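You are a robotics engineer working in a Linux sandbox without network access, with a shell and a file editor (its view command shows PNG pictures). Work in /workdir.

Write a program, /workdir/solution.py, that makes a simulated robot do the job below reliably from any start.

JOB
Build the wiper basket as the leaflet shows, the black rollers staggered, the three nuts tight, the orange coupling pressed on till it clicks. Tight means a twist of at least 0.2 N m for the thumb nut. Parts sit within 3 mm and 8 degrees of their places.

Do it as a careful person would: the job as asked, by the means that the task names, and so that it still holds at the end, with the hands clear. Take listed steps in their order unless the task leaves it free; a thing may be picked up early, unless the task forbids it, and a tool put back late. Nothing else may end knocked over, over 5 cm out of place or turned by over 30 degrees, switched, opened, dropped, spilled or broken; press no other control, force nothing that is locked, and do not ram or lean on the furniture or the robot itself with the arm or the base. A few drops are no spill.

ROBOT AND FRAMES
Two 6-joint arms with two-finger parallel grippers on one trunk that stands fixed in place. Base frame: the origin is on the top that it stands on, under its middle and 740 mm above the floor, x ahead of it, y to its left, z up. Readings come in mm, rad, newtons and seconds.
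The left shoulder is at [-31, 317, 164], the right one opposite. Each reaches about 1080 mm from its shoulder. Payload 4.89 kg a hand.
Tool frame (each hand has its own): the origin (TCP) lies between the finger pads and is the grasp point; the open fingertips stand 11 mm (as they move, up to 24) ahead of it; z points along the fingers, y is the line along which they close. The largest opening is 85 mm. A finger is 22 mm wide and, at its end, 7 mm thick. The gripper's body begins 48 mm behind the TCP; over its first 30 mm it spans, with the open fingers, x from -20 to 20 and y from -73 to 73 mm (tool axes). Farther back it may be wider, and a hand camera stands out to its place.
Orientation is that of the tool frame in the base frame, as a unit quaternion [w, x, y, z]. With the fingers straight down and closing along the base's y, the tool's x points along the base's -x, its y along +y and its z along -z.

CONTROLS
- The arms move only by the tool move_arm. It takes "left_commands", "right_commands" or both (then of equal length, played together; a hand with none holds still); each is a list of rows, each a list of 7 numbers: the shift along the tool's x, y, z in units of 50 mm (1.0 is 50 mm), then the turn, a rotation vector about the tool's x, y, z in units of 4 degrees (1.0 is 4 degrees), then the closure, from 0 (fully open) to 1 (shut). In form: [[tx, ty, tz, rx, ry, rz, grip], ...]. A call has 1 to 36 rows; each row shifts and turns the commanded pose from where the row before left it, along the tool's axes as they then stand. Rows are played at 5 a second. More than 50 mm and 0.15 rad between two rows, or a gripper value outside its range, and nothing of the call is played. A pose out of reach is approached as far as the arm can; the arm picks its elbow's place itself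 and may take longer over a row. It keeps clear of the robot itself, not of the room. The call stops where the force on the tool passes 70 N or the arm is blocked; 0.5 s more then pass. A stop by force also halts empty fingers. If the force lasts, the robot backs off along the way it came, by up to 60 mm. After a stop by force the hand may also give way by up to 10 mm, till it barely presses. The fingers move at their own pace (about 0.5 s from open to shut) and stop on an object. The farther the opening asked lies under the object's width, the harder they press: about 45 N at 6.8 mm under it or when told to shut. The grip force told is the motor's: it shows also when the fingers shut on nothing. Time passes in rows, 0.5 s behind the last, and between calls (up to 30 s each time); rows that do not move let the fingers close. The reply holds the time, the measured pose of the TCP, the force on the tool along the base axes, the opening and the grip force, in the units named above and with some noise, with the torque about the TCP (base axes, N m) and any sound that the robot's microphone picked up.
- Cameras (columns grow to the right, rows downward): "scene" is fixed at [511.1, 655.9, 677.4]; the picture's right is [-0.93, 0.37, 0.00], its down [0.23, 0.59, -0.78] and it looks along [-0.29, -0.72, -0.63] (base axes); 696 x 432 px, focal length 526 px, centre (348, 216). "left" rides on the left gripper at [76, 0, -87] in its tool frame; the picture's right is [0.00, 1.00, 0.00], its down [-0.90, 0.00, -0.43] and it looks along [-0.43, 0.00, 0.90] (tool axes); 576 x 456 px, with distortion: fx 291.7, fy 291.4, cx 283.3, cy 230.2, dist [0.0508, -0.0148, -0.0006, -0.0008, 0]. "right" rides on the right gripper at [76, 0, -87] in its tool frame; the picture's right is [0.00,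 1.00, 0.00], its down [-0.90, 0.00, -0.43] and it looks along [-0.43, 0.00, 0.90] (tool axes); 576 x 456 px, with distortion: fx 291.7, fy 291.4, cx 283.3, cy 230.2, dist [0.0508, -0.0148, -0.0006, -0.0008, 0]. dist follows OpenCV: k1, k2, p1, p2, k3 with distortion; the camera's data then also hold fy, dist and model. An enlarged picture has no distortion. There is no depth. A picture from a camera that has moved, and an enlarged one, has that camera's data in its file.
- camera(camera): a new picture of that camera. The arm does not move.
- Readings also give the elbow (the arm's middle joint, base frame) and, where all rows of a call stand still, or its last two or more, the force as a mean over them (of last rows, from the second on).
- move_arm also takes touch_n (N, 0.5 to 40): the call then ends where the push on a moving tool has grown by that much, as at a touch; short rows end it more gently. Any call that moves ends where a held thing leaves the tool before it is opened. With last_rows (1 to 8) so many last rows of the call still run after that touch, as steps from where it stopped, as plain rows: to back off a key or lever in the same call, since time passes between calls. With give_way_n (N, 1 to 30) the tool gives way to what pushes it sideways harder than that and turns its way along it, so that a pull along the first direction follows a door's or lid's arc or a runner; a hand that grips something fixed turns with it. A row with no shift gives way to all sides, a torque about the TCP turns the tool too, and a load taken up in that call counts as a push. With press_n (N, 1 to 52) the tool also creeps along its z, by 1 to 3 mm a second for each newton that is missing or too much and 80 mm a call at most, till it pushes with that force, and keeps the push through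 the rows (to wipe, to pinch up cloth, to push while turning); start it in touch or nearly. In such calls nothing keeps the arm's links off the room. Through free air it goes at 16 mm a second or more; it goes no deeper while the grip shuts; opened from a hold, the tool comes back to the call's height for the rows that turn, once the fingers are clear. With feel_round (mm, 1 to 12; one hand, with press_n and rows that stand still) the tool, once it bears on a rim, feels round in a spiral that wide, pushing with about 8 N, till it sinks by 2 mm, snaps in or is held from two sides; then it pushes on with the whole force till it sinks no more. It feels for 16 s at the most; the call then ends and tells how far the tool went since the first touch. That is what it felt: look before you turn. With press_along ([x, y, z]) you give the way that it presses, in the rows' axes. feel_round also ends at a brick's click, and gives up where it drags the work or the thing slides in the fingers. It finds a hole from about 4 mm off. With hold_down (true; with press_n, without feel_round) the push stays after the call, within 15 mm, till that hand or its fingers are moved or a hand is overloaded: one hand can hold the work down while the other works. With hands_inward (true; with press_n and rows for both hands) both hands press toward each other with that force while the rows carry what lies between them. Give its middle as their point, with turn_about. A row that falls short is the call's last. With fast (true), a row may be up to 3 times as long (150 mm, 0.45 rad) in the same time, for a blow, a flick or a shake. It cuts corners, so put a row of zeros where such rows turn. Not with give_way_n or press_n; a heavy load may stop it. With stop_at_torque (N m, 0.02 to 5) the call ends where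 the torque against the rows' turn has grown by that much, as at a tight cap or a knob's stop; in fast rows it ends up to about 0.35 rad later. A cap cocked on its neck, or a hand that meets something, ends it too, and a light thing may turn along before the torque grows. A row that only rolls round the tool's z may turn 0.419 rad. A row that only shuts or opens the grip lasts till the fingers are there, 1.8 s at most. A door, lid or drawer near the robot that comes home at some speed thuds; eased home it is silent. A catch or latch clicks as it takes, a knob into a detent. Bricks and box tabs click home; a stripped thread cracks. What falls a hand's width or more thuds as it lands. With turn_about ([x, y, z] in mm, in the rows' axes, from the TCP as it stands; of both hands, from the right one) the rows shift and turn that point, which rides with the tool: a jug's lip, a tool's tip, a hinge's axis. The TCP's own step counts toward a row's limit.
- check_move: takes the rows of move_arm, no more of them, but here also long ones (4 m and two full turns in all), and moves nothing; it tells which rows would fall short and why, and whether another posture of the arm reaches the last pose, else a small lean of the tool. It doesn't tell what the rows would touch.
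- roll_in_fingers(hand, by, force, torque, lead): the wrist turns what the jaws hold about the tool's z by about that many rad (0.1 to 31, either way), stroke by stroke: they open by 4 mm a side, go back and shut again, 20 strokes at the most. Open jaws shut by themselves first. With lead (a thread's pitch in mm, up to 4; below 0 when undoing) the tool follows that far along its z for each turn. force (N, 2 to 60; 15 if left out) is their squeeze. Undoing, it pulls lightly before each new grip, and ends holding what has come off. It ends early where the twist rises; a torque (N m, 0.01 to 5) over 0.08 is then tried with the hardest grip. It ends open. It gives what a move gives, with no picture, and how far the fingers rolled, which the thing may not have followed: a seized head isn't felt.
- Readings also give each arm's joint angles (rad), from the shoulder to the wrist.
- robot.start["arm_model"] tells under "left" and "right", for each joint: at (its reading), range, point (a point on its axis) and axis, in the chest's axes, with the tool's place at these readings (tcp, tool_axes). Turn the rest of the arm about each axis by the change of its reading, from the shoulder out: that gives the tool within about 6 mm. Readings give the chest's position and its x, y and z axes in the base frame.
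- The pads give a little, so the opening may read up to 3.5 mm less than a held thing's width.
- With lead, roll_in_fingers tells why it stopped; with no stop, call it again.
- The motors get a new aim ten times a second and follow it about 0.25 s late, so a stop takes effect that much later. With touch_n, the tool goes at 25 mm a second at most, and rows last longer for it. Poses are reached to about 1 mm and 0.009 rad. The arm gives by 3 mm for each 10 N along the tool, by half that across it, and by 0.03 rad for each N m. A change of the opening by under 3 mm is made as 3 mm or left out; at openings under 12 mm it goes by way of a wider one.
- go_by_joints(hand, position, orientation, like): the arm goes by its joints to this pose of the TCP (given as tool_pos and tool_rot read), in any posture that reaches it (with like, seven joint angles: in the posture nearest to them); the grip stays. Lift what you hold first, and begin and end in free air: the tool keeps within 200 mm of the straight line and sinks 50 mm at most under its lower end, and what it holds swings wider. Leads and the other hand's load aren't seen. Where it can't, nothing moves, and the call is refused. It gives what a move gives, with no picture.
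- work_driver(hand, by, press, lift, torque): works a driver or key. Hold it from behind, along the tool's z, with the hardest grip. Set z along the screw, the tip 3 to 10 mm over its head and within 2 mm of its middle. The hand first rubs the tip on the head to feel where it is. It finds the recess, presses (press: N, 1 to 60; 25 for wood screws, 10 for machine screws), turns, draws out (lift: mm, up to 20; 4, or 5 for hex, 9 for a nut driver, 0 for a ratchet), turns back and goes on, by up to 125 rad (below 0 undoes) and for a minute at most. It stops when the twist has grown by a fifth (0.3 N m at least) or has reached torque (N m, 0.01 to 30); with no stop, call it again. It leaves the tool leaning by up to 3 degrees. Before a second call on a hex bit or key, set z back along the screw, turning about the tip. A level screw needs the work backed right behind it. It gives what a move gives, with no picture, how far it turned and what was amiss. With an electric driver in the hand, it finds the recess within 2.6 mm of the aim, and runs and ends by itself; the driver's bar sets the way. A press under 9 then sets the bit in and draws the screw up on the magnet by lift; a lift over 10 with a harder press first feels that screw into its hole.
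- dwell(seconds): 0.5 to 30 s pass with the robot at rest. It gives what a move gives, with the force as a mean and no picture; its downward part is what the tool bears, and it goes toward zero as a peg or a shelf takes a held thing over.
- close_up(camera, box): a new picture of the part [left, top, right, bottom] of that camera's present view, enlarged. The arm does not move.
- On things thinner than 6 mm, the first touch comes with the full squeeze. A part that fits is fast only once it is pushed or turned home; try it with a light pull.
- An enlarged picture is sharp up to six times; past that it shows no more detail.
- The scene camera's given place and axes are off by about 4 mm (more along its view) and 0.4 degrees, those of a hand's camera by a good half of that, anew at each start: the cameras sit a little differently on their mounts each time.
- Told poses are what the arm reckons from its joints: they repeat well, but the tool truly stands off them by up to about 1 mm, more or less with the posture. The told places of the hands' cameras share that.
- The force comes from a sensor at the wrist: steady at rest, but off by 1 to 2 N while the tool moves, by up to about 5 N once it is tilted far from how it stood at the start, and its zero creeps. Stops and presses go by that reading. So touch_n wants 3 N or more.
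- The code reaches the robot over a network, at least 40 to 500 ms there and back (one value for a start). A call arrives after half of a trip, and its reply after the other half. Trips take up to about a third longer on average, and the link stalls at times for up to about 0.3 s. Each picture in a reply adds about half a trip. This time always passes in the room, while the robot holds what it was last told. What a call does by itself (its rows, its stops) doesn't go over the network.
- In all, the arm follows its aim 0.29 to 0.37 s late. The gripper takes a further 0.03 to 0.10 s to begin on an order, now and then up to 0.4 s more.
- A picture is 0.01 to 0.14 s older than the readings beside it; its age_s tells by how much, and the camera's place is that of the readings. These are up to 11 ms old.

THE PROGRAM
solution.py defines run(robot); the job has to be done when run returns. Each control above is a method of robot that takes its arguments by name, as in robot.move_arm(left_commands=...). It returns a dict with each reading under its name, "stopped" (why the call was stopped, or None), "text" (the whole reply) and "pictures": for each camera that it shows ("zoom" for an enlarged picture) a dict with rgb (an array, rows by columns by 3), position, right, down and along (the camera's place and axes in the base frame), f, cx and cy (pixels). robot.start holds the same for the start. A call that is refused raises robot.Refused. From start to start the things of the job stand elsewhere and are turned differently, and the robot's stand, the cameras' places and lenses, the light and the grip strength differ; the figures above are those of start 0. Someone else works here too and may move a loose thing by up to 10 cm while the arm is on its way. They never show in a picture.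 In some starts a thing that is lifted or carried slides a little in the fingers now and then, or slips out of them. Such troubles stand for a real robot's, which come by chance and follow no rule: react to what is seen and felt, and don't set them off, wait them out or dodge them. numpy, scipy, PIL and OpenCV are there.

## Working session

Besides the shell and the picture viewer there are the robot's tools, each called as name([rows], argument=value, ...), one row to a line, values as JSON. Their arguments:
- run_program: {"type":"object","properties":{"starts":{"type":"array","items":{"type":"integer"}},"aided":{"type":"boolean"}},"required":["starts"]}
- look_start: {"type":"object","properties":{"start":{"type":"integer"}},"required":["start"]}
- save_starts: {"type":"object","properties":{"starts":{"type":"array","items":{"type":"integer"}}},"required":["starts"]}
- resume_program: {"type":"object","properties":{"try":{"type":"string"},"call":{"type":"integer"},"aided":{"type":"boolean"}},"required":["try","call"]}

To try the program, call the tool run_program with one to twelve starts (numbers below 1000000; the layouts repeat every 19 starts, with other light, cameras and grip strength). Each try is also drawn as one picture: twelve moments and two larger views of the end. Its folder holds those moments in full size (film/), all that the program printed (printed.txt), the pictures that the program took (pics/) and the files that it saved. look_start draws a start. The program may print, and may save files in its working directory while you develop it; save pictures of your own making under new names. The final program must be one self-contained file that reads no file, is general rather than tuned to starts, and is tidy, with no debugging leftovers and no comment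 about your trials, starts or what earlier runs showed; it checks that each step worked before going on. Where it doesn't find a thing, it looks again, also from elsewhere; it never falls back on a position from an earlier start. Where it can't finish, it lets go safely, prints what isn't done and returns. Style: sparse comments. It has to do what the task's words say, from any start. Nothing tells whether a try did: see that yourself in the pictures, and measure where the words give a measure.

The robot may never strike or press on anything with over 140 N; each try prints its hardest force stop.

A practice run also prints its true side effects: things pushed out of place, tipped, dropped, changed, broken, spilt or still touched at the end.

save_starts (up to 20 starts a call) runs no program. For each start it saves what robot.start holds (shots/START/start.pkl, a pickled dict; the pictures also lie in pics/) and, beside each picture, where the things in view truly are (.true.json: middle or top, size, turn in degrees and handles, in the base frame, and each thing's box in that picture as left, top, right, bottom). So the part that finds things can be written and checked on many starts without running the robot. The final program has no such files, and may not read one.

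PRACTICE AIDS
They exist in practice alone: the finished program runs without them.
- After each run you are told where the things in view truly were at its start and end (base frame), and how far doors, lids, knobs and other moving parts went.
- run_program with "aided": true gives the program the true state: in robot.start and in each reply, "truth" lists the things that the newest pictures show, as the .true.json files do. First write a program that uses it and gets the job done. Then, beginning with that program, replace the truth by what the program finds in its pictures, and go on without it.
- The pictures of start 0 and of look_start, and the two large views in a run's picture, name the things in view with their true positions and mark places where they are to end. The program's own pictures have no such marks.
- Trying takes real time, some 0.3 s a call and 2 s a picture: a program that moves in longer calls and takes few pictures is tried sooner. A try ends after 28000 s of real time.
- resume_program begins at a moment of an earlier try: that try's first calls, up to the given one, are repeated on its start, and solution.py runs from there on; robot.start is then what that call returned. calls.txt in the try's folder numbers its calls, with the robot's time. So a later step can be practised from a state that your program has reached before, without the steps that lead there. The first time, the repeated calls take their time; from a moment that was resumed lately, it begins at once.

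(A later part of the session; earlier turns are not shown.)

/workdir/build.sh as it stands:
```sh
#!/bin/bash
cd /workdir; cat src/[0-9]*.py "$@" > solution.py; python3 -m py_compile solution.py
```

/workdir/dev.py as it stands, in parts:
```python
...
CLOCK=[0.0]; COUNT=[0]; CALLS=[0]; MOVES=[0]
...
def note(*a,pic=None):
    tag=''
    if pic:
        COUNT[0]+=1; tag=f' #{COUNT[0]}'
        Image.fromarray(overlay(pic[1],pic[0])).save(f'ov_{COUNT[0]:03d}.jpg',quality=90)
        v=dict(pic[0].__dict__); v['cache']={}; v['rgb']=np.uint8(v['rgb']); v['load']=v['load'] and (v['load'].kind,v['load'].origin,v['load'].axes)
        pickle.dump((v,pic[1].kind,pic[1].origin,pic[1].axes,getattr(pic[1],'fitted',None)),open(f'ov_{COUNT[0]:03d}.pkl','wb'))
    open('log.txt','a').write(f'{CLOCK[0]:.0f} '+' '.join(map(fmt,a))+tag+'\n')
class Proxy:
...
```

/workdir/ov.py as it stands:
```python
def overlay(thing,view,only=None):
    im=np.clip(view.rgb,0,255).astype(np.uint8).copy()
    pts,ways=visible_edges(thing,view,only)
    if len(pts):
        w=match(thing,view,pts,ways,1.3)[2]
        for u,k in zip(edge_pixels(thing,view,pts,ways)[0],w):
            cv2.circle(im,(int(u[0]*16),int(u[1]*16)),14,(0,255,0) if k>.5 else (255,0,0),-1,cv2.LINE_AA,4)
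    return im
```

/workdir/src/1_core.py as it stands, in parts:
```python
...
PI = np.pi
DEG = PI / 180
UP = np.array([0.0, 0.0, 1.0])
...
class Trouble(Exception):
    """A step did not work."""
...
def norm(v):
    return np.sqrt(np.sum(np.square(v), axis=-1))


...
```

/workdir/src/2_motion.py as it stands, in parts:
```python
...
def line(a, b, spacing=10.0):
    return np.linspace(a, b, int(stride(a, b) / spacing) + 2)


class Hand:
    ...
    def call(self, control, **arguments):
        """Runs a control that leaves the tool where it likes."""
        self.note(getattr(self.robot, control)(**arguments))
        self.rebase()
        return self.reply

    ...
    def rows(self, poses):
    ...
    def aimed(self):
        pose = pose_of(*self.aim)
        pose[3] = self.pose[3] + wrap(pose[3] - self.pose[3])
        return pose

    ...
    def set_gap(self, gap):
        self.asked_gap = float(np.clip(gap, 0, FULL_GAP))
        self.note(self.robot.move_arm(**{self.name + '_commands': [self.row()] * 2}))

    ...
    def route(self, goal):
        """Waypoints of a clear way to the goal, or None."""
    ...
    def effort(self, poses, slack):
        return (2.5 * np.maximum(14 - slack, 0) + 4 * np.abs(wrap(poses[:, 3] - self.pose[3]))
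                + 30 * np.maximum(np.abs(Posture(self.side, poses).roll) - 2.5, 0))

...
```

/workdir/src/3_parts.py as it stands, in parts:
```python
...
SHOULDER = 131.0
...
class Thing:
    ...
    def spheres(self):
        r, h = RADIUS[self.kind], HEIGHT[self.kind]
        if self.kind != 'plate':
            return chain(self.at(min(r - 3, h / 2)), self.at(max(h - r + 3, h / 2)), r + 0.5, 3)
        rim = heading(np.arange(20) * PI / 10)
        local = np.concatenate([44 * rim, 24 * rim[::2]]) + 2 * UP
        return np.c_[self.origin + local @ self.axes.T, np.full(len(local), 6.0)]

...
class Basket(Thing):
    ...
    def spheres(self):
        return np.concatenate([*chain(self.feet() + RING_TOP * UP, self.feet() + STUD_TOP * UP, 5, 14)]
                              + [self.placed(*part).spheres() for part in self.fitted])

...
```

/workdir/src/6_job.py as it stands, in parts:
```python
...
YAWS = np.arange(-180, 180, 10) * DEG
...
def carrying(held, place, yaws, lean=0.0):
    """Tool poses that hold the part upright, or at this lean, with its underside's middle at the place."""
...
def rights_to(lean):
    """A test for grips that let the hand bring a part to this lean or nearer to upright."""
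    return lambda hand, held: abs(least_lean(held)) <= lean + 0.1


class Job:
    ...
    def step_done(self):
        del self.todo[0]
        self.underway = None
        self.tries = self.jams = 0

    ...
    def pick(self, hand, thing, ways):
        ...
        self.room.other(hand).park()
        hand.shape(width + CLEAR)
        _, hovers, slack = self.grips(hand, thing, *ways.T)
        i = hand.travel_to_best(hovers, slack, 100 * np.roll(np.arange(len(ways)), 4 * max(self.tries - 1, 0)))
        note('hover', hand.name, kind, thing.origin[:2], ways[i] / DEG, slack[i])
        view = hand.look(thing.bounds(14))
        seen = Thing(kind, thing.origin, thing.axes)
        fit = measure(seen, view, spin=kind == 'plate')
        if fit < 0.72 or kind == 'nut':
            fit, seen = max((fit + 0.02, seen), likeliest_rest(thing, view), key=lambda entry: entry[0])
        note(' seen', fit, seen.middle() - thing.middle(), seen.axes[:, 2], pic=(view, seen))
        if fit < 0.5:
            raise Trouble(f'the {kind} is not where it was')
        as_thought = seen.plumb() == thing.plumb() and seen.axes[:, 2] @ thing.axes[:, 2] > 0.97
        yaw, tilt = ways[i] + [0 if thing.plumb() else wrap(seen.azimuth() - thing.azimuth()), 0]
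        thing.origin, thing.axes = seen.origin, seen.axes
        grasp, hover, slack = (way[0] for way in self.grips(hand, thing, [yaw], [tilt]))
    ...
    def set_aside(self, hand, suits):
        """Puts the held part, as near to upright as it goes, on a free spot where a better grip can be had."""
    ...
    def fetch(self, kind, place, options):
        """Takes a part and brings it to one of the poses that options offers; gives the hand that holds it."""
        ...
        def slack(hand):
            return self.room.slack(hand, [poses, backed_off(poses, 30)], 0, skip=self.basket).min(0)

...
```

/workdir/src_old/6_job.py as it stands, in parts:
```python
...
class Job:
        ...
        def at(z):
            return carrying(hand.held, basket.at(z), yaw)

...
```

```bash
cd /workdir && sed -i "s/        if fit < 0.72 or kind == 'nut':/        if fit < 0.72:/" src/6_job.py && cat > exp.py <<'E'

START=int(os.getcwd().split('start')[-1]) if 'start' in os.getcwd() else 0
DROPS=(39,41,43,45,47,48)
_ck=checkpoint
def checkpoint(job):
    _ck(job)
    if CLOCK[0]>(1500 if START in DROPS else 2100): job.tries=99; raise RuntimeError('time')
_ga=Proxy.__getattr__
SEEN=set()
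def ga(s,n):
    f=_ga(s,n)
    def g(**k):
        x=f(**k)
        for t in x.get('truth') or []:
            key=(t['name'],tuple(np.round(np.array(t['centre'])/4)))
            if t.get('tilt',0)>3 and t['centre'][2]<40 and key not in SEEN: SEEN.add(key); note('TRUTH',t['name'],t['centre'],t['yaw'],t['tilt'])
        return x
    return g
Proxy.__getattr__=ga
if START in DROPS:
    import builtins
    print=lambda *a:None
    RNG=np.random.default_rng(START); DROP=[True]
    _ttb=Hand.travel_to_best
    def ttb(self,poses,slack,cost=0):
        if not(DROP[0] and self.held and poses[0,2]>150): return _ttb(self,poses,slack,cost)
        DROP[0]=False
        i=np.argmin(self.effort(poses,slack)+cost+1e4*(slack<=0)); way=[self.aimed()]+self.route(poses[i])
        P=np.concatenate([line(a,b,20)[1:] for a,b in zip(way,way[1:])])
        far=[k for k in range(len(P)-1) if norm((P[k]-np.r_[self.room.basket.origin,0,0])[:2])>(125 if self.held.kind=='plate' else 85)] or [0]
        k=min(int(RNG.choice(far)),30); rows=self.rows(P[:k+2]); 
        for r in rows[-2:]: r[6]=1-(self.gap+9)/85
        note('DROP',self.held.kind,P[k][:3],P[k][4]/DEG); self.held=None; self.call('move_arm',**{self.name+'_commands':rows}); self.set_gap(0)
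        raise Trouble('dropped')
    Hand.travel_to_best=ttb
    _sd=Job.step_done
    def sd(s): _sd(s); DROP[0]=True
    Job.step_done=sd
    def drill(self,kind):
        def options(hand,held):
            P=carrying(held,self.basket.at(200),YAWS); s=self.room.slack(hand,P,load=held.spheres())
            return P,np.where((np.abs(P[:,4])<4*DEG)|(kind!='nut'),s,-9),0
        hand=self.fetch(kind,SHOULDER*UP,options); self.underway=None
        self.set_aside(hand,rights_to(PI)); self.step_done()
    Job.drill=drill; drill.__qualname__='Job.drill'
    _init=Job.__init__
    def init(s,r):
        _init(s,r); T=s.todo; D=lambda k:('drill '+k,Job.drill,k)
        s.todo=[T[0],D('nut'),T[1],D('coupling'),T[2],D('nut'),D('plate'),T[3],D('nut'),T[4],D('coupling')]
    Job.__init__=init
    def ha(self,view,reach=12,_h=Job.has_arrived):
        if self.todo[0][0].startswith('drill'): self.underway=None; return False
        return _h(self,view,reach)
    Job.has_arrived=ha
E
./build.sh dev.py && export OMP_NUM_THREADS=1 && python3 t3.py 2 13 && ./build.sh dev.py exp.py
```

```text
 2 left 0 asides 3 l42/5g l42/5g l66/5g sim 637 cpu 12 34@185 34@185 
13 left 0 asides 1 r55/10p r55/10p r55/10p sim 593 cpu 15 34@185 33@185 
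```

run_program(starts=[38,40,44,49,42,46,39,41,43,45,47,48], aided=true)

```text
start 38: the program ran to its end; ended at 255 s after 96 calls; force stops 0; side effects: wb roller02 is still touched; picture: runs/032_start38/film.png
truly, at the start (base frame, mm): wiper frame middle [124.0, -42.0, 73.0], turned 66.0 degrees; short roller middle [247.0, -352.0, 13.0], turned 102.0 degrees; long roller middle [66.0, -291.0, 23.0], turned 90.0 degrees; long roller middle [0.0, -158.0, 23.0], turned 65.0 degrees; long roller middle [78.0, -181.0, 23.0], turned 58.0 degrees; short roller middle [146.0, -293.0, 13.0], turned 119.0 degrees; long roller middle [289.0, -188.0, 23.0], turned 75.0 degrees; long roller middle [192.0, -273.0, 23.0], turned 101.0 degrees; long roller middle [278.0, -56.0, 23.0], turned 101.0 degrees; short roller middle [149.0, -161.0, 13.0], turned 125.0 degrees; top plate middle [5.0, 124.0, 20.0], turned 102.0 degrees; thumb nut middle [243.0, 123.0, 8.0], turned 105.0 degrees; thumb nut middle [297.0, 81.0, 8.0], turned 75.0 degrees; thumb nut middle [283.0, 272.0, 8.0], turned 92.0 degrees; drive coupling middle [177.0, 255.0, 16.0], turned 76.0 degrees
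truly, at the end (base frame, mm): wiper frame middle [124.0, -42.0, 73.0], turned 66.0 degrees; short roller middle [247.0, -352.0, 13.0], turned 102.0 degrees; long roller middle [66.0, -291.0, 23.0], turned 90.0 degrees; long roller middle [0.0, -158.0, 243.0], turned 65.0 degrees; long roller middle [121.0, -7.0, 37.0], turned 70.0 degrees; short roller middle [146.0, -293.0, 13.0], turned 119.0 degrees; long roller middle [289.0, -188.0, 23.0], turned 75.0 degrees; long roller middle [192.0, -273.0, 23.0], turned 101.0 degrees; long roller middle [95.0, -64.0, 37.0], turned 109.0 degrees; short roller middle [158.0, -58.0, 27.0], turned 127.0 degrees; top plate middle [5.0, 124.0, 20.0], turned 102.0 degrees; thumb nut middle [243.0, 123.0, 8.0], turned 105.0 degrees; thumb nut middle [297.0, 81.0, 8.0], turned 75.0 degrees; thumb nut middle [283.0, 272.0, 8.0], turned 92.0 degrees; drive coupling middle [177.0, 255.0, 16.0], turned 76.0 degrees; leaflet middle [-192.0, -117.0, 133.0], turned 97.0 degrees
Trouble with "long roller on rod 1 in layer 2": the right hand has no clear way.
Trouble with "long roller on rod 1 in layer 2": the right hand has no clear way.
Trouble with "long roller on rod 1 in layer 2": the right hand has no clear way.
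Trouble with "long roller on rod 1 in layer 2": the right hand has no clear way.
Trouble with "long roller on rod 1 in layer 2": the right hand has no clear way.
Trouble with "long roller on rod 1 in layer 2": the right hand has no clear way.
Trouble with "long roller on rod 1 in layer 2": the right hand has no clear way.
Trouble with "long roller on rod 1 in layer 2": the right hand has no clear way.
Not done: long roller on rod 1 in layer 2; short roller on rod 2 in layer 2; long roller on rod 3 in layer 2; long roller on rod 1 in layer 3; long roller on rod 2 in layer 3; short roller on rod 3 in layer 3; top plate on the rods; nut on rod 1; nut on rod 1 tight; nut on rod 2; nut on rod 2 tight; nut on rod 3; nut on rod 3 tight; coupling on the hub; coupling pressed home.

start 40: the program ran to its end; ended at 1480 s after 563 calls; force stops 0; side effects: none; picture: runs/032_start40/film.png
truly, at the start (base frame, mm): wiper frame middle [208.0, 20.0, 73.0], turned -108.0 degrees; short roller middle [108.0, 277.0, 13.0], turned -71.0 degrees; long roller middle [314.0, 300.0, 23.0], turned -93.0 degrees; long roller middle [295.0, 171.0, 23.0], turned -68.0 degrees; long roller middle [216.0, 171.0, 23.0], turned -79.0 degrees; short roller middle [39.0, 268.0, 13.0], turned -110.0 degrees; long roller middle [15.0, 161.0, 23.0], turned -102.0 degrees; long roller middle [152.0, 179.0, 23.0], turned -104.0 degrees; short roller middle [96.0, 53.0, 13.0], turned -85.0 degrees; top plate middle [212.0, -176.0, 20.0], turned -86.0 degrees; thumb nut middle [100.0, -44.0, 8.0], turned -106.0 degrees; thumb nut middle [125.0, -174.0, 8.0], turned -80.0 degrees; drive coupling middle [237.0, -309.0, 16.0], turned -114.0 degrees; leaflet middle [452.0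, 27.0, 133.0], turned -90.0 degrees
truly, at the end (base frame, mm): wiper frame middle [208.0, 17.0, 73.0], turned -109.0 degrees; long roller middle [174.0, 29.0, 107.0], turned -93.0 degrees; long roller middle [174.0, 29.0, 62.0], turned -70.0 degrees; long roller middle [215.0, -19.0, 37.0], turned -72.0 degrees; short roller middle [235.0, 41.0, 117.0], turned -109.0 degrees; long roller middle [235.0, 41.0, 82.0], turned -102.0 degrees; long roller middle [235.0, 41.0, 37.0], turned -109.0 degrees; short roller middle [174.0, 29.0, 27.0], turned -98.0 degrees; top plate middle [208.0, 17.0, 151.0], turned -109.0 degrees; thumb nut middle [174.0, 29.0, 144.0], turned -163.0 degrees; thumb nut middle [214.0, -19.0, 144.0], turned -173.0 degrees; thumb nut middle [235.0, 40.0, 144.0], turned 33.0 degrees; drive coupling middle [208.0, 17.0, 185.0], turned -114.0 degrees
Trouble with "coupling on the hub": the part is not to be seen in its place.
Trouble with "coupling on the hub": no coupling is to be seen.
Trouble with "coupling on the hub": no coupling is to be seen.
Trouble with "coupling on the hub": no coupling is to be seen.
Trouble with "coupling on the hub": no coupling is to be seen.
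Trouble with "coupling on the hub": no coupling is to be seen.
Trouble with "coupling on the hub": no coupling is to be seen.
Trouble with "coupling on the hub": no coupling is to be seen.
Not done: coupling on the hub; coupling pressed home.

start 44: the program ran to its end; ended at 1584 s after 603 calls; force stops 0; side effects: none; picture: runs/032_start44/film.png
truly, at the start (base frame, mm): wiper frame middle [217.0, -1.0, 73.0], turned -93.0 degrees; short roller middle [-12.0, 124.0, 13.0], turned -89.0 degrees; long roller middle [261.0, 193.0, 23.0], turned -125.0 degrees; long roller middle [98.0, 73.0, 23.0], turned -61.0 degrees; long roller middle [189.0, 87.0, 23.0], turned -90.0 degrees; short roller middle [161.0, 170.0, 13.0], turned -64.0 degrees; long roller middle [139.0, 219.0, 23.0], turned -95.0 degrees; long roller middle [226.0, 132.0, 23.0], turned -92.0 degrees; short roller middle [112.0, 155.0, 13.0], turned -76.0 degrees; top plate middle [231.0, -156.0, 20.0], turned -103.0 degrees; thumb nut middle [100.0, -43.0, 8.0], turned -61.0 degrees; thumb nut middle [76.0, -257.0, 8.0], turned -66.0 degrees; thumb nut middle [10.0, -194.0, 8.0], turned -128.0 degrees; drive coupling middle [182.0, -267.0, 16.0], turned -85.0 degrees; leaflet middle [436.0, -70.0, 133.0], turned -91.0 degrees
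truly, at the end (base frame, mm): wiper frame middle [214.0, 1.0, 73.0], turned -99.0 degrees; long roller middle [179.0, 7.0, 62.0], turned -61.0 degrees; long roller middle [228.0, -33.0, 37.0], turned -92.0 degrees; short roller middle [179.0, 7.0, 27.0], turned -61.0 degrees; long roller middle [228.0, -34.0, 107.0], turned -87.0 degrees; long roller middle [178.0, 7.0, 107.0], turned -104.0 degrees; long roller middle [237.0, 28.0, 37.0], turned -100.0 degrees; short roller middle [228.0, -33.0, 72.0], turned -79.0 degrees; top plate middle [214.0, 1.0, 151.0], turned -99.0 degrees; thumb nut middle [179.0, 6.0, 144.0], turned -168.0 degrees; thumb nut middle [237.0, 28.0, 144.0], turned 76.0 degrees; thumb nut middle [227.0, -33.0, 144.0], turned -29.0 degrees; drive coupling middle [245.0, -6.0, 149.0], turned -98.0 degrees
Trouble with "long roller on rod 3 in layer 1": the long roller is not where it was.
Trouble with "coupling on the hub": the part is not to be seen in its place.
Trouble with "coupling on the hub": no coupling is to be seen.
Trouble with "coupling on the hub": no coupling is to be seen.
Trouble with "coupling on the hub": no coupling is to be seen.
Trouble with "coupling on the hub": no coupling is to be seen.
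Trouble with "coupling on the hub": no coupling is to be seen.
Trouble with "coupling on the hub": no coupling is to be seen.
Trouble with "coupling on the hub": no coupling is to be seen.
Not done: coupling on the hub; coupling pressed home.

start 49: the program ran to its end; ended at 1322 s after 471 calls; force stops 0; side effects: none; picture: runs/032_start49/film.png
truly, at the start (base frame, mm): wiper frame middle [112.0, 10.0, 73.0], turned 91.0 degrees; long roller middle [-30.0, -287.0, 23.0], turned 74.0 degrees; long roller middle [86.0, -113.0, 23.0], turned 114.0 degrees; long roller middle [1.0, -171.0, 23.0], turned 109.0 degrees; short roller middle [256.0, -214.0, 13.0], turned 88.0 degrees; long roller middle [94.0, -228.0, 23.0], turned 87.0 degrees; long roller middle [292.0, -128.0, 23.0], turned 78.0 degrees; long roller middle [91.0, -166.0, 23.0], turned 54.0 degrees; short roller middle [207.0, -41.0, 13.0], turned 118.0 degrees; top plate middle [59.0, 141.0, 20.0], turned 75.0 degrees; thumb nut middle [155.0, 124.0, 8.0], turned 72.0 degrees; thumb nut middle [248.0, 190.0, 8.0], turned 94.0 degrees; thumb nut middle [203.0, 303.0, 8.0], turned 106.0 degrees
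truly, at the end (base frame, mm): wiper frame middle [112.0, 12.0, 73.0], turned 93.0 degrees; long roller middle [92.0, 42.0, 107.0], turned 28.0 degrees; long roller middle [92.0, 42.0, 37.0], turned 27.0 degrees; long roller middle [147.0, 14.0, 62.0], turned 113.0 degrees; short roller middle [92.0, 42.0, 72.0], turned 131.0 degrees; long roller middle [147.0, 14.0, 107.0], turned 89.0 degrees; long roller middle [96.0, -20.0, 82.0], turned 68.0 degrees; long roller middle [95.0, -19.0, 37.0], turned 63.0 degrees; short roller middle [148.0, 14.0, 27.0], turned 100.0 degrees; top plate middle [112.0, 12.0, 151.0], turned 93.0 degrees; thumb nut middle [148.0, 14.0, 144.0], turned 64.0 degrees; thumb nut middle [92.0, 42.0, 144.0], turned -171.0 degrees; thumb nut middle [95.0, -20.0, 144.0], turned 23.0 degrees; drive coupling middle [112.0, 12.0, 174.0], turned 100.0 degrees
The wiper basket is built.

start 42: the program ran to its end; ended at 1661 s after 583 calls; force stops 0; side effects: wb coupling is still touched; picture: runs/032_start42/film.png
truly, at the start (base frame, mm): wiper frame middle [139.0, 19.0, 73.0], turned 69.0 degrees; short roller middle [272.0, -251.0, 13.0], turned 56.0 degrees; long roller middle [54.0, -194.0, 23.0], turned 84.0 degrees; long roller middle [131.0, -234.0, 23.0], turned 82.0 degrees; long roller middle [106.0, -161.0, 23.0], turned 63.0 degrees; short roller middle [301.0, -170.0, 13.0], turned 79.0 degrees; long roller middle [175.0, -299.0, 23.0], turned 103.0 degrees; long roller middle [97.0, -86.0, 23.0], turned 122.0 degrees; long roller middle [169.0, -153.0, 23.0], turned 125.0 degrees; short roller middle [327.0, -89.0, 13.0], turned 76.0 degrees; top plate middle [80.0, 205.0, 20.0], turned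 62.0 degrees; thumb nut middle [304.0, 117.0, 8.0], turned 83.0 degrees; thumb nut middle [325.0, 220.0, 8.0], turned 53.0 degrees; thumb nut middle [220.0, 245.0, 8.0], turned 83.0 degrees; drive coupling middle [160.0, 338.0, 16.0], turned 121.0 degrees
truly, at the end (base frame, mm): wiper frame middle [139.0, 22.0, 73.0], turned 68.0 degrees; short roller middle [111.0, 0.0, 117.0], turned 57.0 degrees; long roller middle [110.0, 0.0, 82.0], turned 71.0 degrees; long roller middle [172.0, 9.0, 107.0], turned 81.0 degrees; long roller middle [172.0, 9.0, 62.0], turned 62.0 degrees; long roller middle [134.0, 58.0, 107.0], turned 100.0 degrees; short roller middle [172.0, 8.0, 27.0], turned 77.0 degrees; top plate middle [139.0, 23.0, 151.0], turned 68.0 degrees; thumb nut middle [172.0, 9.0, 144.0], turned 131.0 degrees; thumb nut middle [134.0, 58.0, 144.0], turned -36.0 degrees; thumb nut middle [110.0, 0.0, 144.0], turned -21.0 degrees; drive coupling middle [301.0, 439.0, 308.0], turned -45.0 degrees
Trouble with "short roller on rod 2 in layer 2": the right hand did not find its grip.
Trouble with "coupling on the hub": the part is not to be seen in its place.
Trouble with "coupling on the hub": the coupling is not where it was.
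Trouble with "coupling on the hub": it does not sink onto the stub.
Trouble with "coupling on the hub": there is no free spot for the coupling.
Trouble with "coupling on the hub": it does not sink onto the stub.
Trouble with "coupling on the hub": there is no free spot for the coupling.
Trouble with "coupling on the hub": it does not sink onto the stub.
Trouble with "coupling on the hub": it does not sink onto the stub.
Not done: coupling on the hub; coupling pressed home.

start 46: the program ran to its end; ended at 1284 s after 482 calls; force stops 0; side effects: none; picture: runs/032_start46/film.png
truly, at the start (base frame, mm): wiper frame middle [208.0, 19.0, 73.0], turned -85.0 degrees; long roller middle [262.0, 189.0, 23.0], turned -105.0 degrees; long roller middle [88.0, 122.0, 23.0], turned -55.0 degrees; long roller middle [138.0, 103.0, 23.0], turned -75.0 degrees; short roller middle [197.0, 109.0, 13.0], turned -103.0 degrees; long roller middle [211.0, 262.0, 23.0], turned -55.0 degrees; long roller middle [131.0, 281.0, 23.0], turned -56.0 degrees; long roller middle [67.0, 59.0, 23.0], turned -71.0 degrees; short roller middle [187.0, 197.0, 13.0], turned -68.0 degrees; top plate middle [227.0, -147.0, 20.0], turned -54.0 degrees; thumb nut middle [75.0, -125.0, 8.0], turned -78.0 degrees; thumb nut middle [39.0, -212.0, 8.0], turned -79.0 degrees; thumb nut middle [116.0, -211.0, 8.0], turned -55.0 degrees; drive coupling middle [143.0, -281.0, 16.0], turned -113.0 degrees; leaflet middle [459.0, -95.0, 133.0], turned -78.0 degrees
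truly, at the end (base frame, mm): wiper frame middle [209.0, 18.0, 73.0], turned -96.0 degrees; short roller middle [230.0, 47.0, 117.0], turned -122.0 degrees; long roller middle [230.0, 47.0, 82.0], turned -111.0 degrees; long roller middle [173.0, 22.0, 62.0], turned -80.0 degrees; long roller middle [224.0, -15.0, 37.0], turned -69.0 degrees; short roller middle [173.0, 23.0, 27.0], turned -128.0 degrees; long roller middle [173.0, 22.0, 107.0], turned -74.0 degrees; long roller middle [224.0, -15.0, 107.0], turned -70.0 degrees; long roller middle [230.0, 47.0, 37.0], turned -75.0 degrees; short roller middle [224.0, -15.0, 72.0], turned -49.0 degrees; top plate middle [208.0, 18.0, 151.0], turned -96.0 degrees; thumb nut middle [173.0, 22.0, 144.0], turned -42.0 degrees; thumb nut middle [230.0, 47.0, 144.0], turned 64.0 degrees; thumb nut middle [224.0, -15.0, 144.0], turned 28.0 degrees; drive coupling middle [209.0, 18.0, 174.0], turned -113.0 degrees; leaflet middle [459.0, -95.0, 133.0], turned -78.0 degrees
Trouble with "nut on rod 2": it does not sink onto the stud.
The wiper basket is built.

start 39: the program ran to its end; ended at 1516 s after 597 calls; force stops 0; side effects: none; picture: runs/032_start39/film.png
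truly, at the start (base frame, mm): wiper frame middle [148.0, 20.0, 73.0], turned -88.0 degrees; short roller middle [150.0, 293.0, 13.0], turned -88.0 degrees; long roller middle [257.0, 234.0, 23.0], turned -97.0 degrees; long roller middle [304.0, 104.0, 23.0], turned -74.0 degrees; long roller middle [246.0, 44.0, 23.0], turned -82.0 degrees; short roller middle [-18.0, 160.0, 13.0], turned -92.0 degrees; long roller middle [14.0, 229.0, 23.0], turned -117.0 degrees; long roller middle [165.0, 218.0, 23.0], turned -86.0 degrees; long roller middle [40.0, 96.0, 23.0], turned -110.0 degrees; short roller middle [125.0, 132.0, 13.0], turned -92.0 degrees; top plate middle [249.0, -147.0, 20.0], turned -75.0 degrees; thumb nut middle [24.0, -89.0, 8.0], turned -109.0 degrees; thumb nut middle [4.0, -159.0, 8.0], turned -70.0 degrees; thumb nut middle [-16.0, -210.0, 8.0], turned -116.0 degrees; drive coupling middle [125.0, -160.0, 16.0], turned -117.0 degrees; leaflet middle [473.0, -106.0, 133.0], turned -92.0 degrees
truly, at the end (base frame, mm): wiper frame middle [148.0, 20.0, 73.0], turned -88.0 degrees; short roller middle [150.0, 293.0, 13.0], turned -88.0 degrees; long roller middle [257.0, 234.0, 23.0], turned -97.0 degrees; long roller middle [113.0, 18.0, 62.0], turned -69.0 degrees; long roller middle [167.0, -10.0, 37.0], turned -80.0 degrees; short roller middle [167.0, -11.0, 72.0], turned -77.0 degrees; long roller middle [14.0, 229.0, 23.0], turned -117.0 degrees; long roller middle [165.0, 218.0, 23.0], turned -86.0 degrees; long roller middle [166.0, 52.0, 37.0], turned -104.0 degrees; short roller middle [112.0, 19.0, 27.0], turned -20.0 degrees; top plate middle [239.0, -122.0, 20.0], turned -76.0 degrees; thumb nut middle [17.0, 59.0, 8.0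], turned -39.0 degrees; thumb nut middle [259.0, 99.0, 8.0], turned -55.0 degrees; thumb nut middle [-16.0, -210.0, 8.0], turned -116.0 degrees; drive coupling middle [279.0, 0.0, 16.0], turned -119.0 degrees; leaflet middle [473.0, -106.0, 133.0], turned -92.0 degrees

start 41: the program ran to its end; ended at 996 s after 314 calls; force stops 0; side effects: none; picture: runs/032_start41/film.png
truly, at the start (base frame, mm): wiper frame middle [132.0, 94.0, 73.0], turned 119.0 degrees; short roller middle [155.0, -198.0, 13.0], turned 113.0 degrees; long roller middle [-19.0, -221.0, 23.0], turned 77.0 degrees; long roller middle [60.0, -159.0, 23.0], turned 119.0 degrees; long roller middle [106.0, -54.0, 23.0], turned 109.0 degrees; short roller middle [221.0, -167.0, 13.0], turned 73.0 degrees; long roller middle [106.0, -234.0, 23.0], turned 100.0 degrees; long roller middle [132.0, -114.0, 23.0], turned 87.0 degrees; long roller middle [273.0, 59.0, 23.0], turned 61.0 degrees; short roller middle [263.0, -56.0, 13.0], turned 100.0 degrees; top plate middle [82.0, 257.0, 20.0], turned 76.0 degrees; thumb nut middle [274.0, 150.0, 8.0], turned 99.0 degrees; thumb nut middle [249.0, 240.0, 8.0], turned 59.0 degrees; thumb nut middle [303.0, 286.0, 8.0], turned 124.0 degrees
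truly, at the end (base frame, mm): wiper frame middle [132.0, 94.0, 73.0], turned 119.0 degrees; short roller middle [155.0, -198.0, 13.0], turned 113.0 degrees; long roller middle [-19.0, -221.0, 23.0], turned 77.0 degrees; long roller middle [60.0, -159.0, 23.0], turned 119.0 degrees; long roller middle [106.0, -54.0, 23.0], turned 109.0 degrees; short roller middle [221.0, -167.0, 13.0], turned 73.0 degrees; long roller middle [106.0, -234.0, 23.0], turned 100.0 degrees; long roller middle [132.0, -114.0, 23.0], turned 87.0 degrees; long roller middle [101.0, 112.0, 37.0], turned 126.0 degrees; short roller middle [163.0, 111.0, 27.0], turned 108.0 degrees; top plate middle [82.0, 257.0, 20.0], turned 76.0 degrees; thumb nut middle [212.0, 226.0, 8.0], turned -102.0 degrees; thumb nut middle [249.0, 240.0, 8.0], turned 59.0 degrees; thumb nut middle [200.0, -19.0, 8.0], turned 124.0 degrees; drive coupling middle [-9.0, 63.0, 12.0], turned -9.0 degrees

start 43: the program ran to its end; ended at 942 s after 351 calls; force stops 0; side effects: wb coupling is still touched; picture: runs/032_start43/film.png
truly, at the start (base frame, mm): wiper frame middle [198.0, 41.0, 73.0], turned -91.0 degrees; short roller middle [2.0, 288.0, 13.0], turned -127.0 degrees; long roller middle [270.0, 261.0, 23.0], turned -64.0 degrees; long roller middle [181.0, 289.0, 23.0], turned -108.0 degrees; long roller middle [214.0, 158.0, 23.0], turned -117.0 degrees; short roller middle [93.0, 219.0, 13.0], turned -62.0 degrees; long roller middle [248.0, 326.0, 23.0], turned -115.0 degrees; long roller middle [14.0, 115.0, 23.0], turned -56.0 degrees; long roller middle [186.0, 223.0, 23.0], turned -111.0 degrees; short roller middle [73.0, 125.0, 13.0], turned -104.0 degrees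; top plate middle [238.0, -103.0, 20.0], turned -115.0 degrees; thumb nut middle [13.0, -80.0, 8.0], turned -86.0 degrees; thumb nut middle [174.0, -209.0, 8.0], turned -74.0 degrees; thumb nut middle [74.0, -169.0, 8.0], turned -81.0 degrees; drive coupling middle [239.0, -271.0, 16.0], turned -55.0 degrees; leaflet middle [481.0, 37.0, 133.0], turned -80.0 degrees
truly, at the end (base frame, mm): wiper frame middle [198.0, 41.0, 73.0], turned -91.0 degrees; short roller middle [2.0, 288.0, 13.0], turned -127.0 degrees; long roller middle [270.0, 261.0, 23.0], turned -64.0 degrees; long roller middle [181.0, 289.0, 23.0], turned -108.0 degrees; long roller middle [216.0, 10.0, 37.0], turned -133.0 degrees; short roller middle [93.0, 219.0, 13.0], turned -62.0 degrees; long roller middle [248.0, 326.0, 23.0], turned -115.0 degrees; long roller middle [14.0, 115.0, 23.0], turned -56.0 degrees; long roller middle [186.0, 223.0, 23.0], turned -111.0 degrees; short roller middle [162.0, 42.0, 27.0], turned -116.0 degrees; top plate middle [238.0, -103.0, 20.0], turned -115.0 degrees; thumb nut middle [176.0, -51.0, 13.0], turned -71.0 degrees; thumb nut middle [174.0, -209.0, 8.0], turned -74.0 degrees; thumb nut middle [321.0, 79.0, 8.0], turned -83.0 degrees; drive coupling middle [294.0, -440.0, 314.0], turned -62.0 degrees

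start 45: the program ran to its end; ended at 1263 s after 490 calls; force stops 0; side effects: wb nut0 is still touched; wb nut0 was dropped, not set down; wb nut1 was dropped, not set down; wb top was dropped, not set down; picture: runs/032_start45/film.png
truly, at the start (base frame, mm): wiper frame middle [131.0, -16.0, 73.0], turned -54.0 degrees; short roller middle [-12.0, 228.0, 13.0], turned -67.0 degrees; long roller middle [217.0, 239.0, 23.0], turned -120.0 degrees; long roller middle [331.0, 87.0, 23.0], turned -60.0 degrees; long roller middle [199.0, 146.0, 23.0], turned -104.0 degrees; short roller middle [78.0, 167.0, 13.0], turned -106.0 degrees; long roller middle [219.0, 285.0, 23.0], turned -89.0 degrees; long roller middle [221.0, 94.0, 23.0], turned -123.0 degrees; long roller middle [139.0, 120.0, 23.0], turned -119.0 degrees; short roller middle [142.0, 205.0, 13.0], turned -89.0 degrees; top plate middle [304.0, -170.0, 20.0], turned -114.0 degrees; thumb nut middle [166.0, -222.0, 8.0], turned -113.0 degrees; thumb nut middle [49.0, -248.0, 8.0], turned -70.0 degrees; thumb nut middle [137.0, -331.0, 8.0], turned -109.0 degrees; drive coupling middle [239.0, -270.0, 16.0], turned -125.0 degrees; leaflet middle [496.0, -36.0, 133.0], turned -87.0 degrees
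truly, at the end (base frame, mm): wiper frame middle [131.0, -16.0, 73.0], turned -54.0 degrees; short roller middle [-12.0, 228.0, 13.0], turned -67.0 degrees; long roller middle [217.0, 239.0, 23.0], turned -120.0 degrees; long roller middle [331.0, 87.0, 23.0], turned -60.0 degrees; long roller middle [102.0, -37.0, 62.0], turned -62.0 degrees; short roller middle [102.0, -37.0, 27.0], turned 39.0 degrees; long roller middle [219.0, 285.0, 23.0], turned -89.0 degrees; long roller middle [163.0, -31.0, 37.0], turned -144.0 degrees; long roller middle [127.0, 20.0, 37.0], turned -160.0 degrees; short roller middle [142.0, 205.0, 13.0], turned -89.0 degrees; top plate middle [320.0, -138.0, 20.0], turned -114.0 degrees; thumb nut middle [167.0, 130.0, 110.0], turned 137.0 degrees; thumb nut middle [206.0, -11.0, 8.0], turned -42.0 degrees; thumb nut middle [137.0, -331.0, 8.0], turned -109.0 degrees; drive coupling middle [179.0, -138.0, 16.0], turned -123.0 degrees; leaflet middle [496.0, -36.0, 133.0], turned -87.0 degrees

start 47: the program ran to its end; ended at 1517 s after 615 calls; force stops 0; side effects: none; picture: runs/032_start47/film.png
truly, at the start (base frame, mm): wiper frame middle [151.0, 7.0, 73.0], turned -85.0 degrees; long roller middle [270.0, 242.0, 23.0], turned -83.0 degrees; long roller middle [310.0, 133.0, 23.0], turned -90.0 degrees; long roller middle [252.0, 135.0, 23.0], turned -73.0 degrees; short roller middle [102.0, 231.0, 13.0], turned -127.0 degrees; long roller middle [105.0, 287.0, 23.0], turned -104.0 degrees; long roller middle [71.0, 125.0, 23.0], turned -108.0 degrees; long roller middle [238.0, 82.0, 23.0], turned -80.0 degrees; short roller middle [181.0, 137.0, 13.0], turned -97.0 degrees; top plate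 middle [279.0, -28.0, 20.0], turned -94.0 degrees; thumb nut middle [123.0, -129.0, 8.0], turned -106.0 degrees; thumb nut middle [45.0, -146.0, 8.0], turned -52.0 degrees; thumb nut middle [-4.0, -242.0, 8.0], turned -88.0 degrees; drive coupling middle [270.0, -139.0, 16.0], turned -52.0 degrees; leaflet middle [482.0, 49.0, 133.0], turned -84.0 degrees
truly, at the end (base frame, mm): wiper frame middle [151.0, 7.0, 73.0], turned -85.0 degrees; long roller middle [270.0, 242.0, 23.0], turned -83.0 degrees; long roller middle [267.0, 166.0, 23.0], turned -90.0 degrees; long roller middle [165.0, 40.0, 37.0], turned -95.0 degrees; short roller middle [171.0, -22.0, 72.0], turned -118.0 degrees; long roller middle [105.0, 287.0, 23.0], turned -104.0 degrees; long roller middle [172.0, -22.0, 37.0], turned -111.0 degrees; long roller middle [114.0, 4.0, 62.0], turned 29.0 degrees; short roller middle [114.0, 4.0, 27.0], turned -78.0 degrees; top plate middle [321.0, -20.0, 20.0], turned -96.0 degrees; thumb nut middle [119.0, -118.0, 13.0], turned -32.0 degrees; thumb nut middle [179.0, 140.0, 8.0], turned -22.0 degrees; thumb nut middle [-4.0, -242.0, 8.0], turned -88.0 degrees; drive coupling middle [220.0, -142.0, 16.0], turned -41.0 degrees

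start 48: the program ran to its end; ended at 1525 s after 474 calls; force stops 0; side effects: none; picture: runs/032_start48/film.png
truly, at the start (base frame, mm): wiper frame middle [164.0, -7.0, 73.0], turned 70.0 degrees; short roller middle [209.0, -293.0, 13.0], turned 79.0 degrees; long roller middle [64.0, -158.0, 23.0], turned 68.0 degrees; long roller middle [113.0, -181.0, 23.0], turned 75.0 degrees; long roller middle [124.0, -125.0, 23.0], turned 108.0 degrees; short roller middle [219.0, -211.0, 13.0], turned 98.0 degrees; long roller middle [340.0, -152.0, 23.0], turned 112.0 degrees; long roller middle [336.0, -88.0, 23.0], turned 79.0 degrees; long roller middle [287.0, 16.0, 23.0], turned 66.0 degrees; short roller middle [289.0, -162.0, 13.0], turned 74.0 degrees; top plate middle [83.0, 182.0, 20.0], turned 57.0 degrees; thumb nut middle [262.0, 103.0, 8.0], turned 93.0 degrees; thumb nut middle [342.0, 206.0, 8.0], turned 104.0 degrees; thumb nut middle [230.0, 225.0, 8.0], turned 54.0 degrees; drive coupling middle [218.0, 361.0, 16.0], turned 81.0 degrees
truly, at the end (base frame, mm): wiper frame middle [163.0, -7.0, 73.0], turned 70.0 degrees; short roller middle [209.0, -293.0, 13.0], turned 79.0 degrees; long roller middle [64.0, -158.0, 23.0], turned 68.0 degrees; long roller middle [113.0, -181.0, 23.0], turned 75.0 degrees; long roller middle [136.0, -30.0, 37.0], turned 127.0 degrees; short roller middle [219.0, -211.0, 13.0], turned 98.0 degrees; long roller middle [340.0, -152.0, 23.0], turned 112.0 degrees; long roller middle [336.0, -88.0, 23.0], turned 79.0 degrees; long roller middle [157.0, 28.0, 37.0], turned 66.0 degrees; top plate middle [138.0, 142.0, 20.0], turned 65.0 degrees; thumb nut middle [260.0, 78.0, 8.0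], turned 113.0 degrees; thumb nut middle [342.0, 206.0, 8.0], turned 104.0 degrees; thumb nut middle [230.0, 225.0, 8.0], turned 54.0 degrees; drive coupling middle [301.0, -2.0, 16.0], turned 76.0 degrees; leaflet middle [-160.0, 21.0, 133.0], turned 89.0 degrees
```

```bash
cd /workdir; ls; wc -l src/*.py dev.py exp.py; ls runs | tail -15
```

```text
__pycache__
build.sh
dev.py
dv.py
exp.py
fake.py
kin.py
m1.py
m2.py
mast.py
mast2.py
mont.py
off.py
ortho.py
ov.py
pics
resume.txt
runs
sheet.py
shots
solution.py
src
src_old
start0
t.py
t1.py
t10.py
t11.py
t12.py
t2.py
t3.py
t4.py
t5.py
t6.py
t7.py
t8.py
t9.py
tcal.py
tdim.py
tmp.png
tparts.py
tplan.py
tring.py
tsurvey.py
view
  176 src/1_core.py
  363 src/2_motion.py
  150 src/3_parts.py
  217 src/4_vision.py
  215 src/5_fit.py
  702 src/6_job.py
   56 dev.py
   54 exp.py
 1933 total
031_start21
031_start25
031_start30
032_start38
032_start39
032_start40
032_start41
032_start42
032_start43
032_start44
032_start45
032_start46
032_start47
032_start48
032_start49
```

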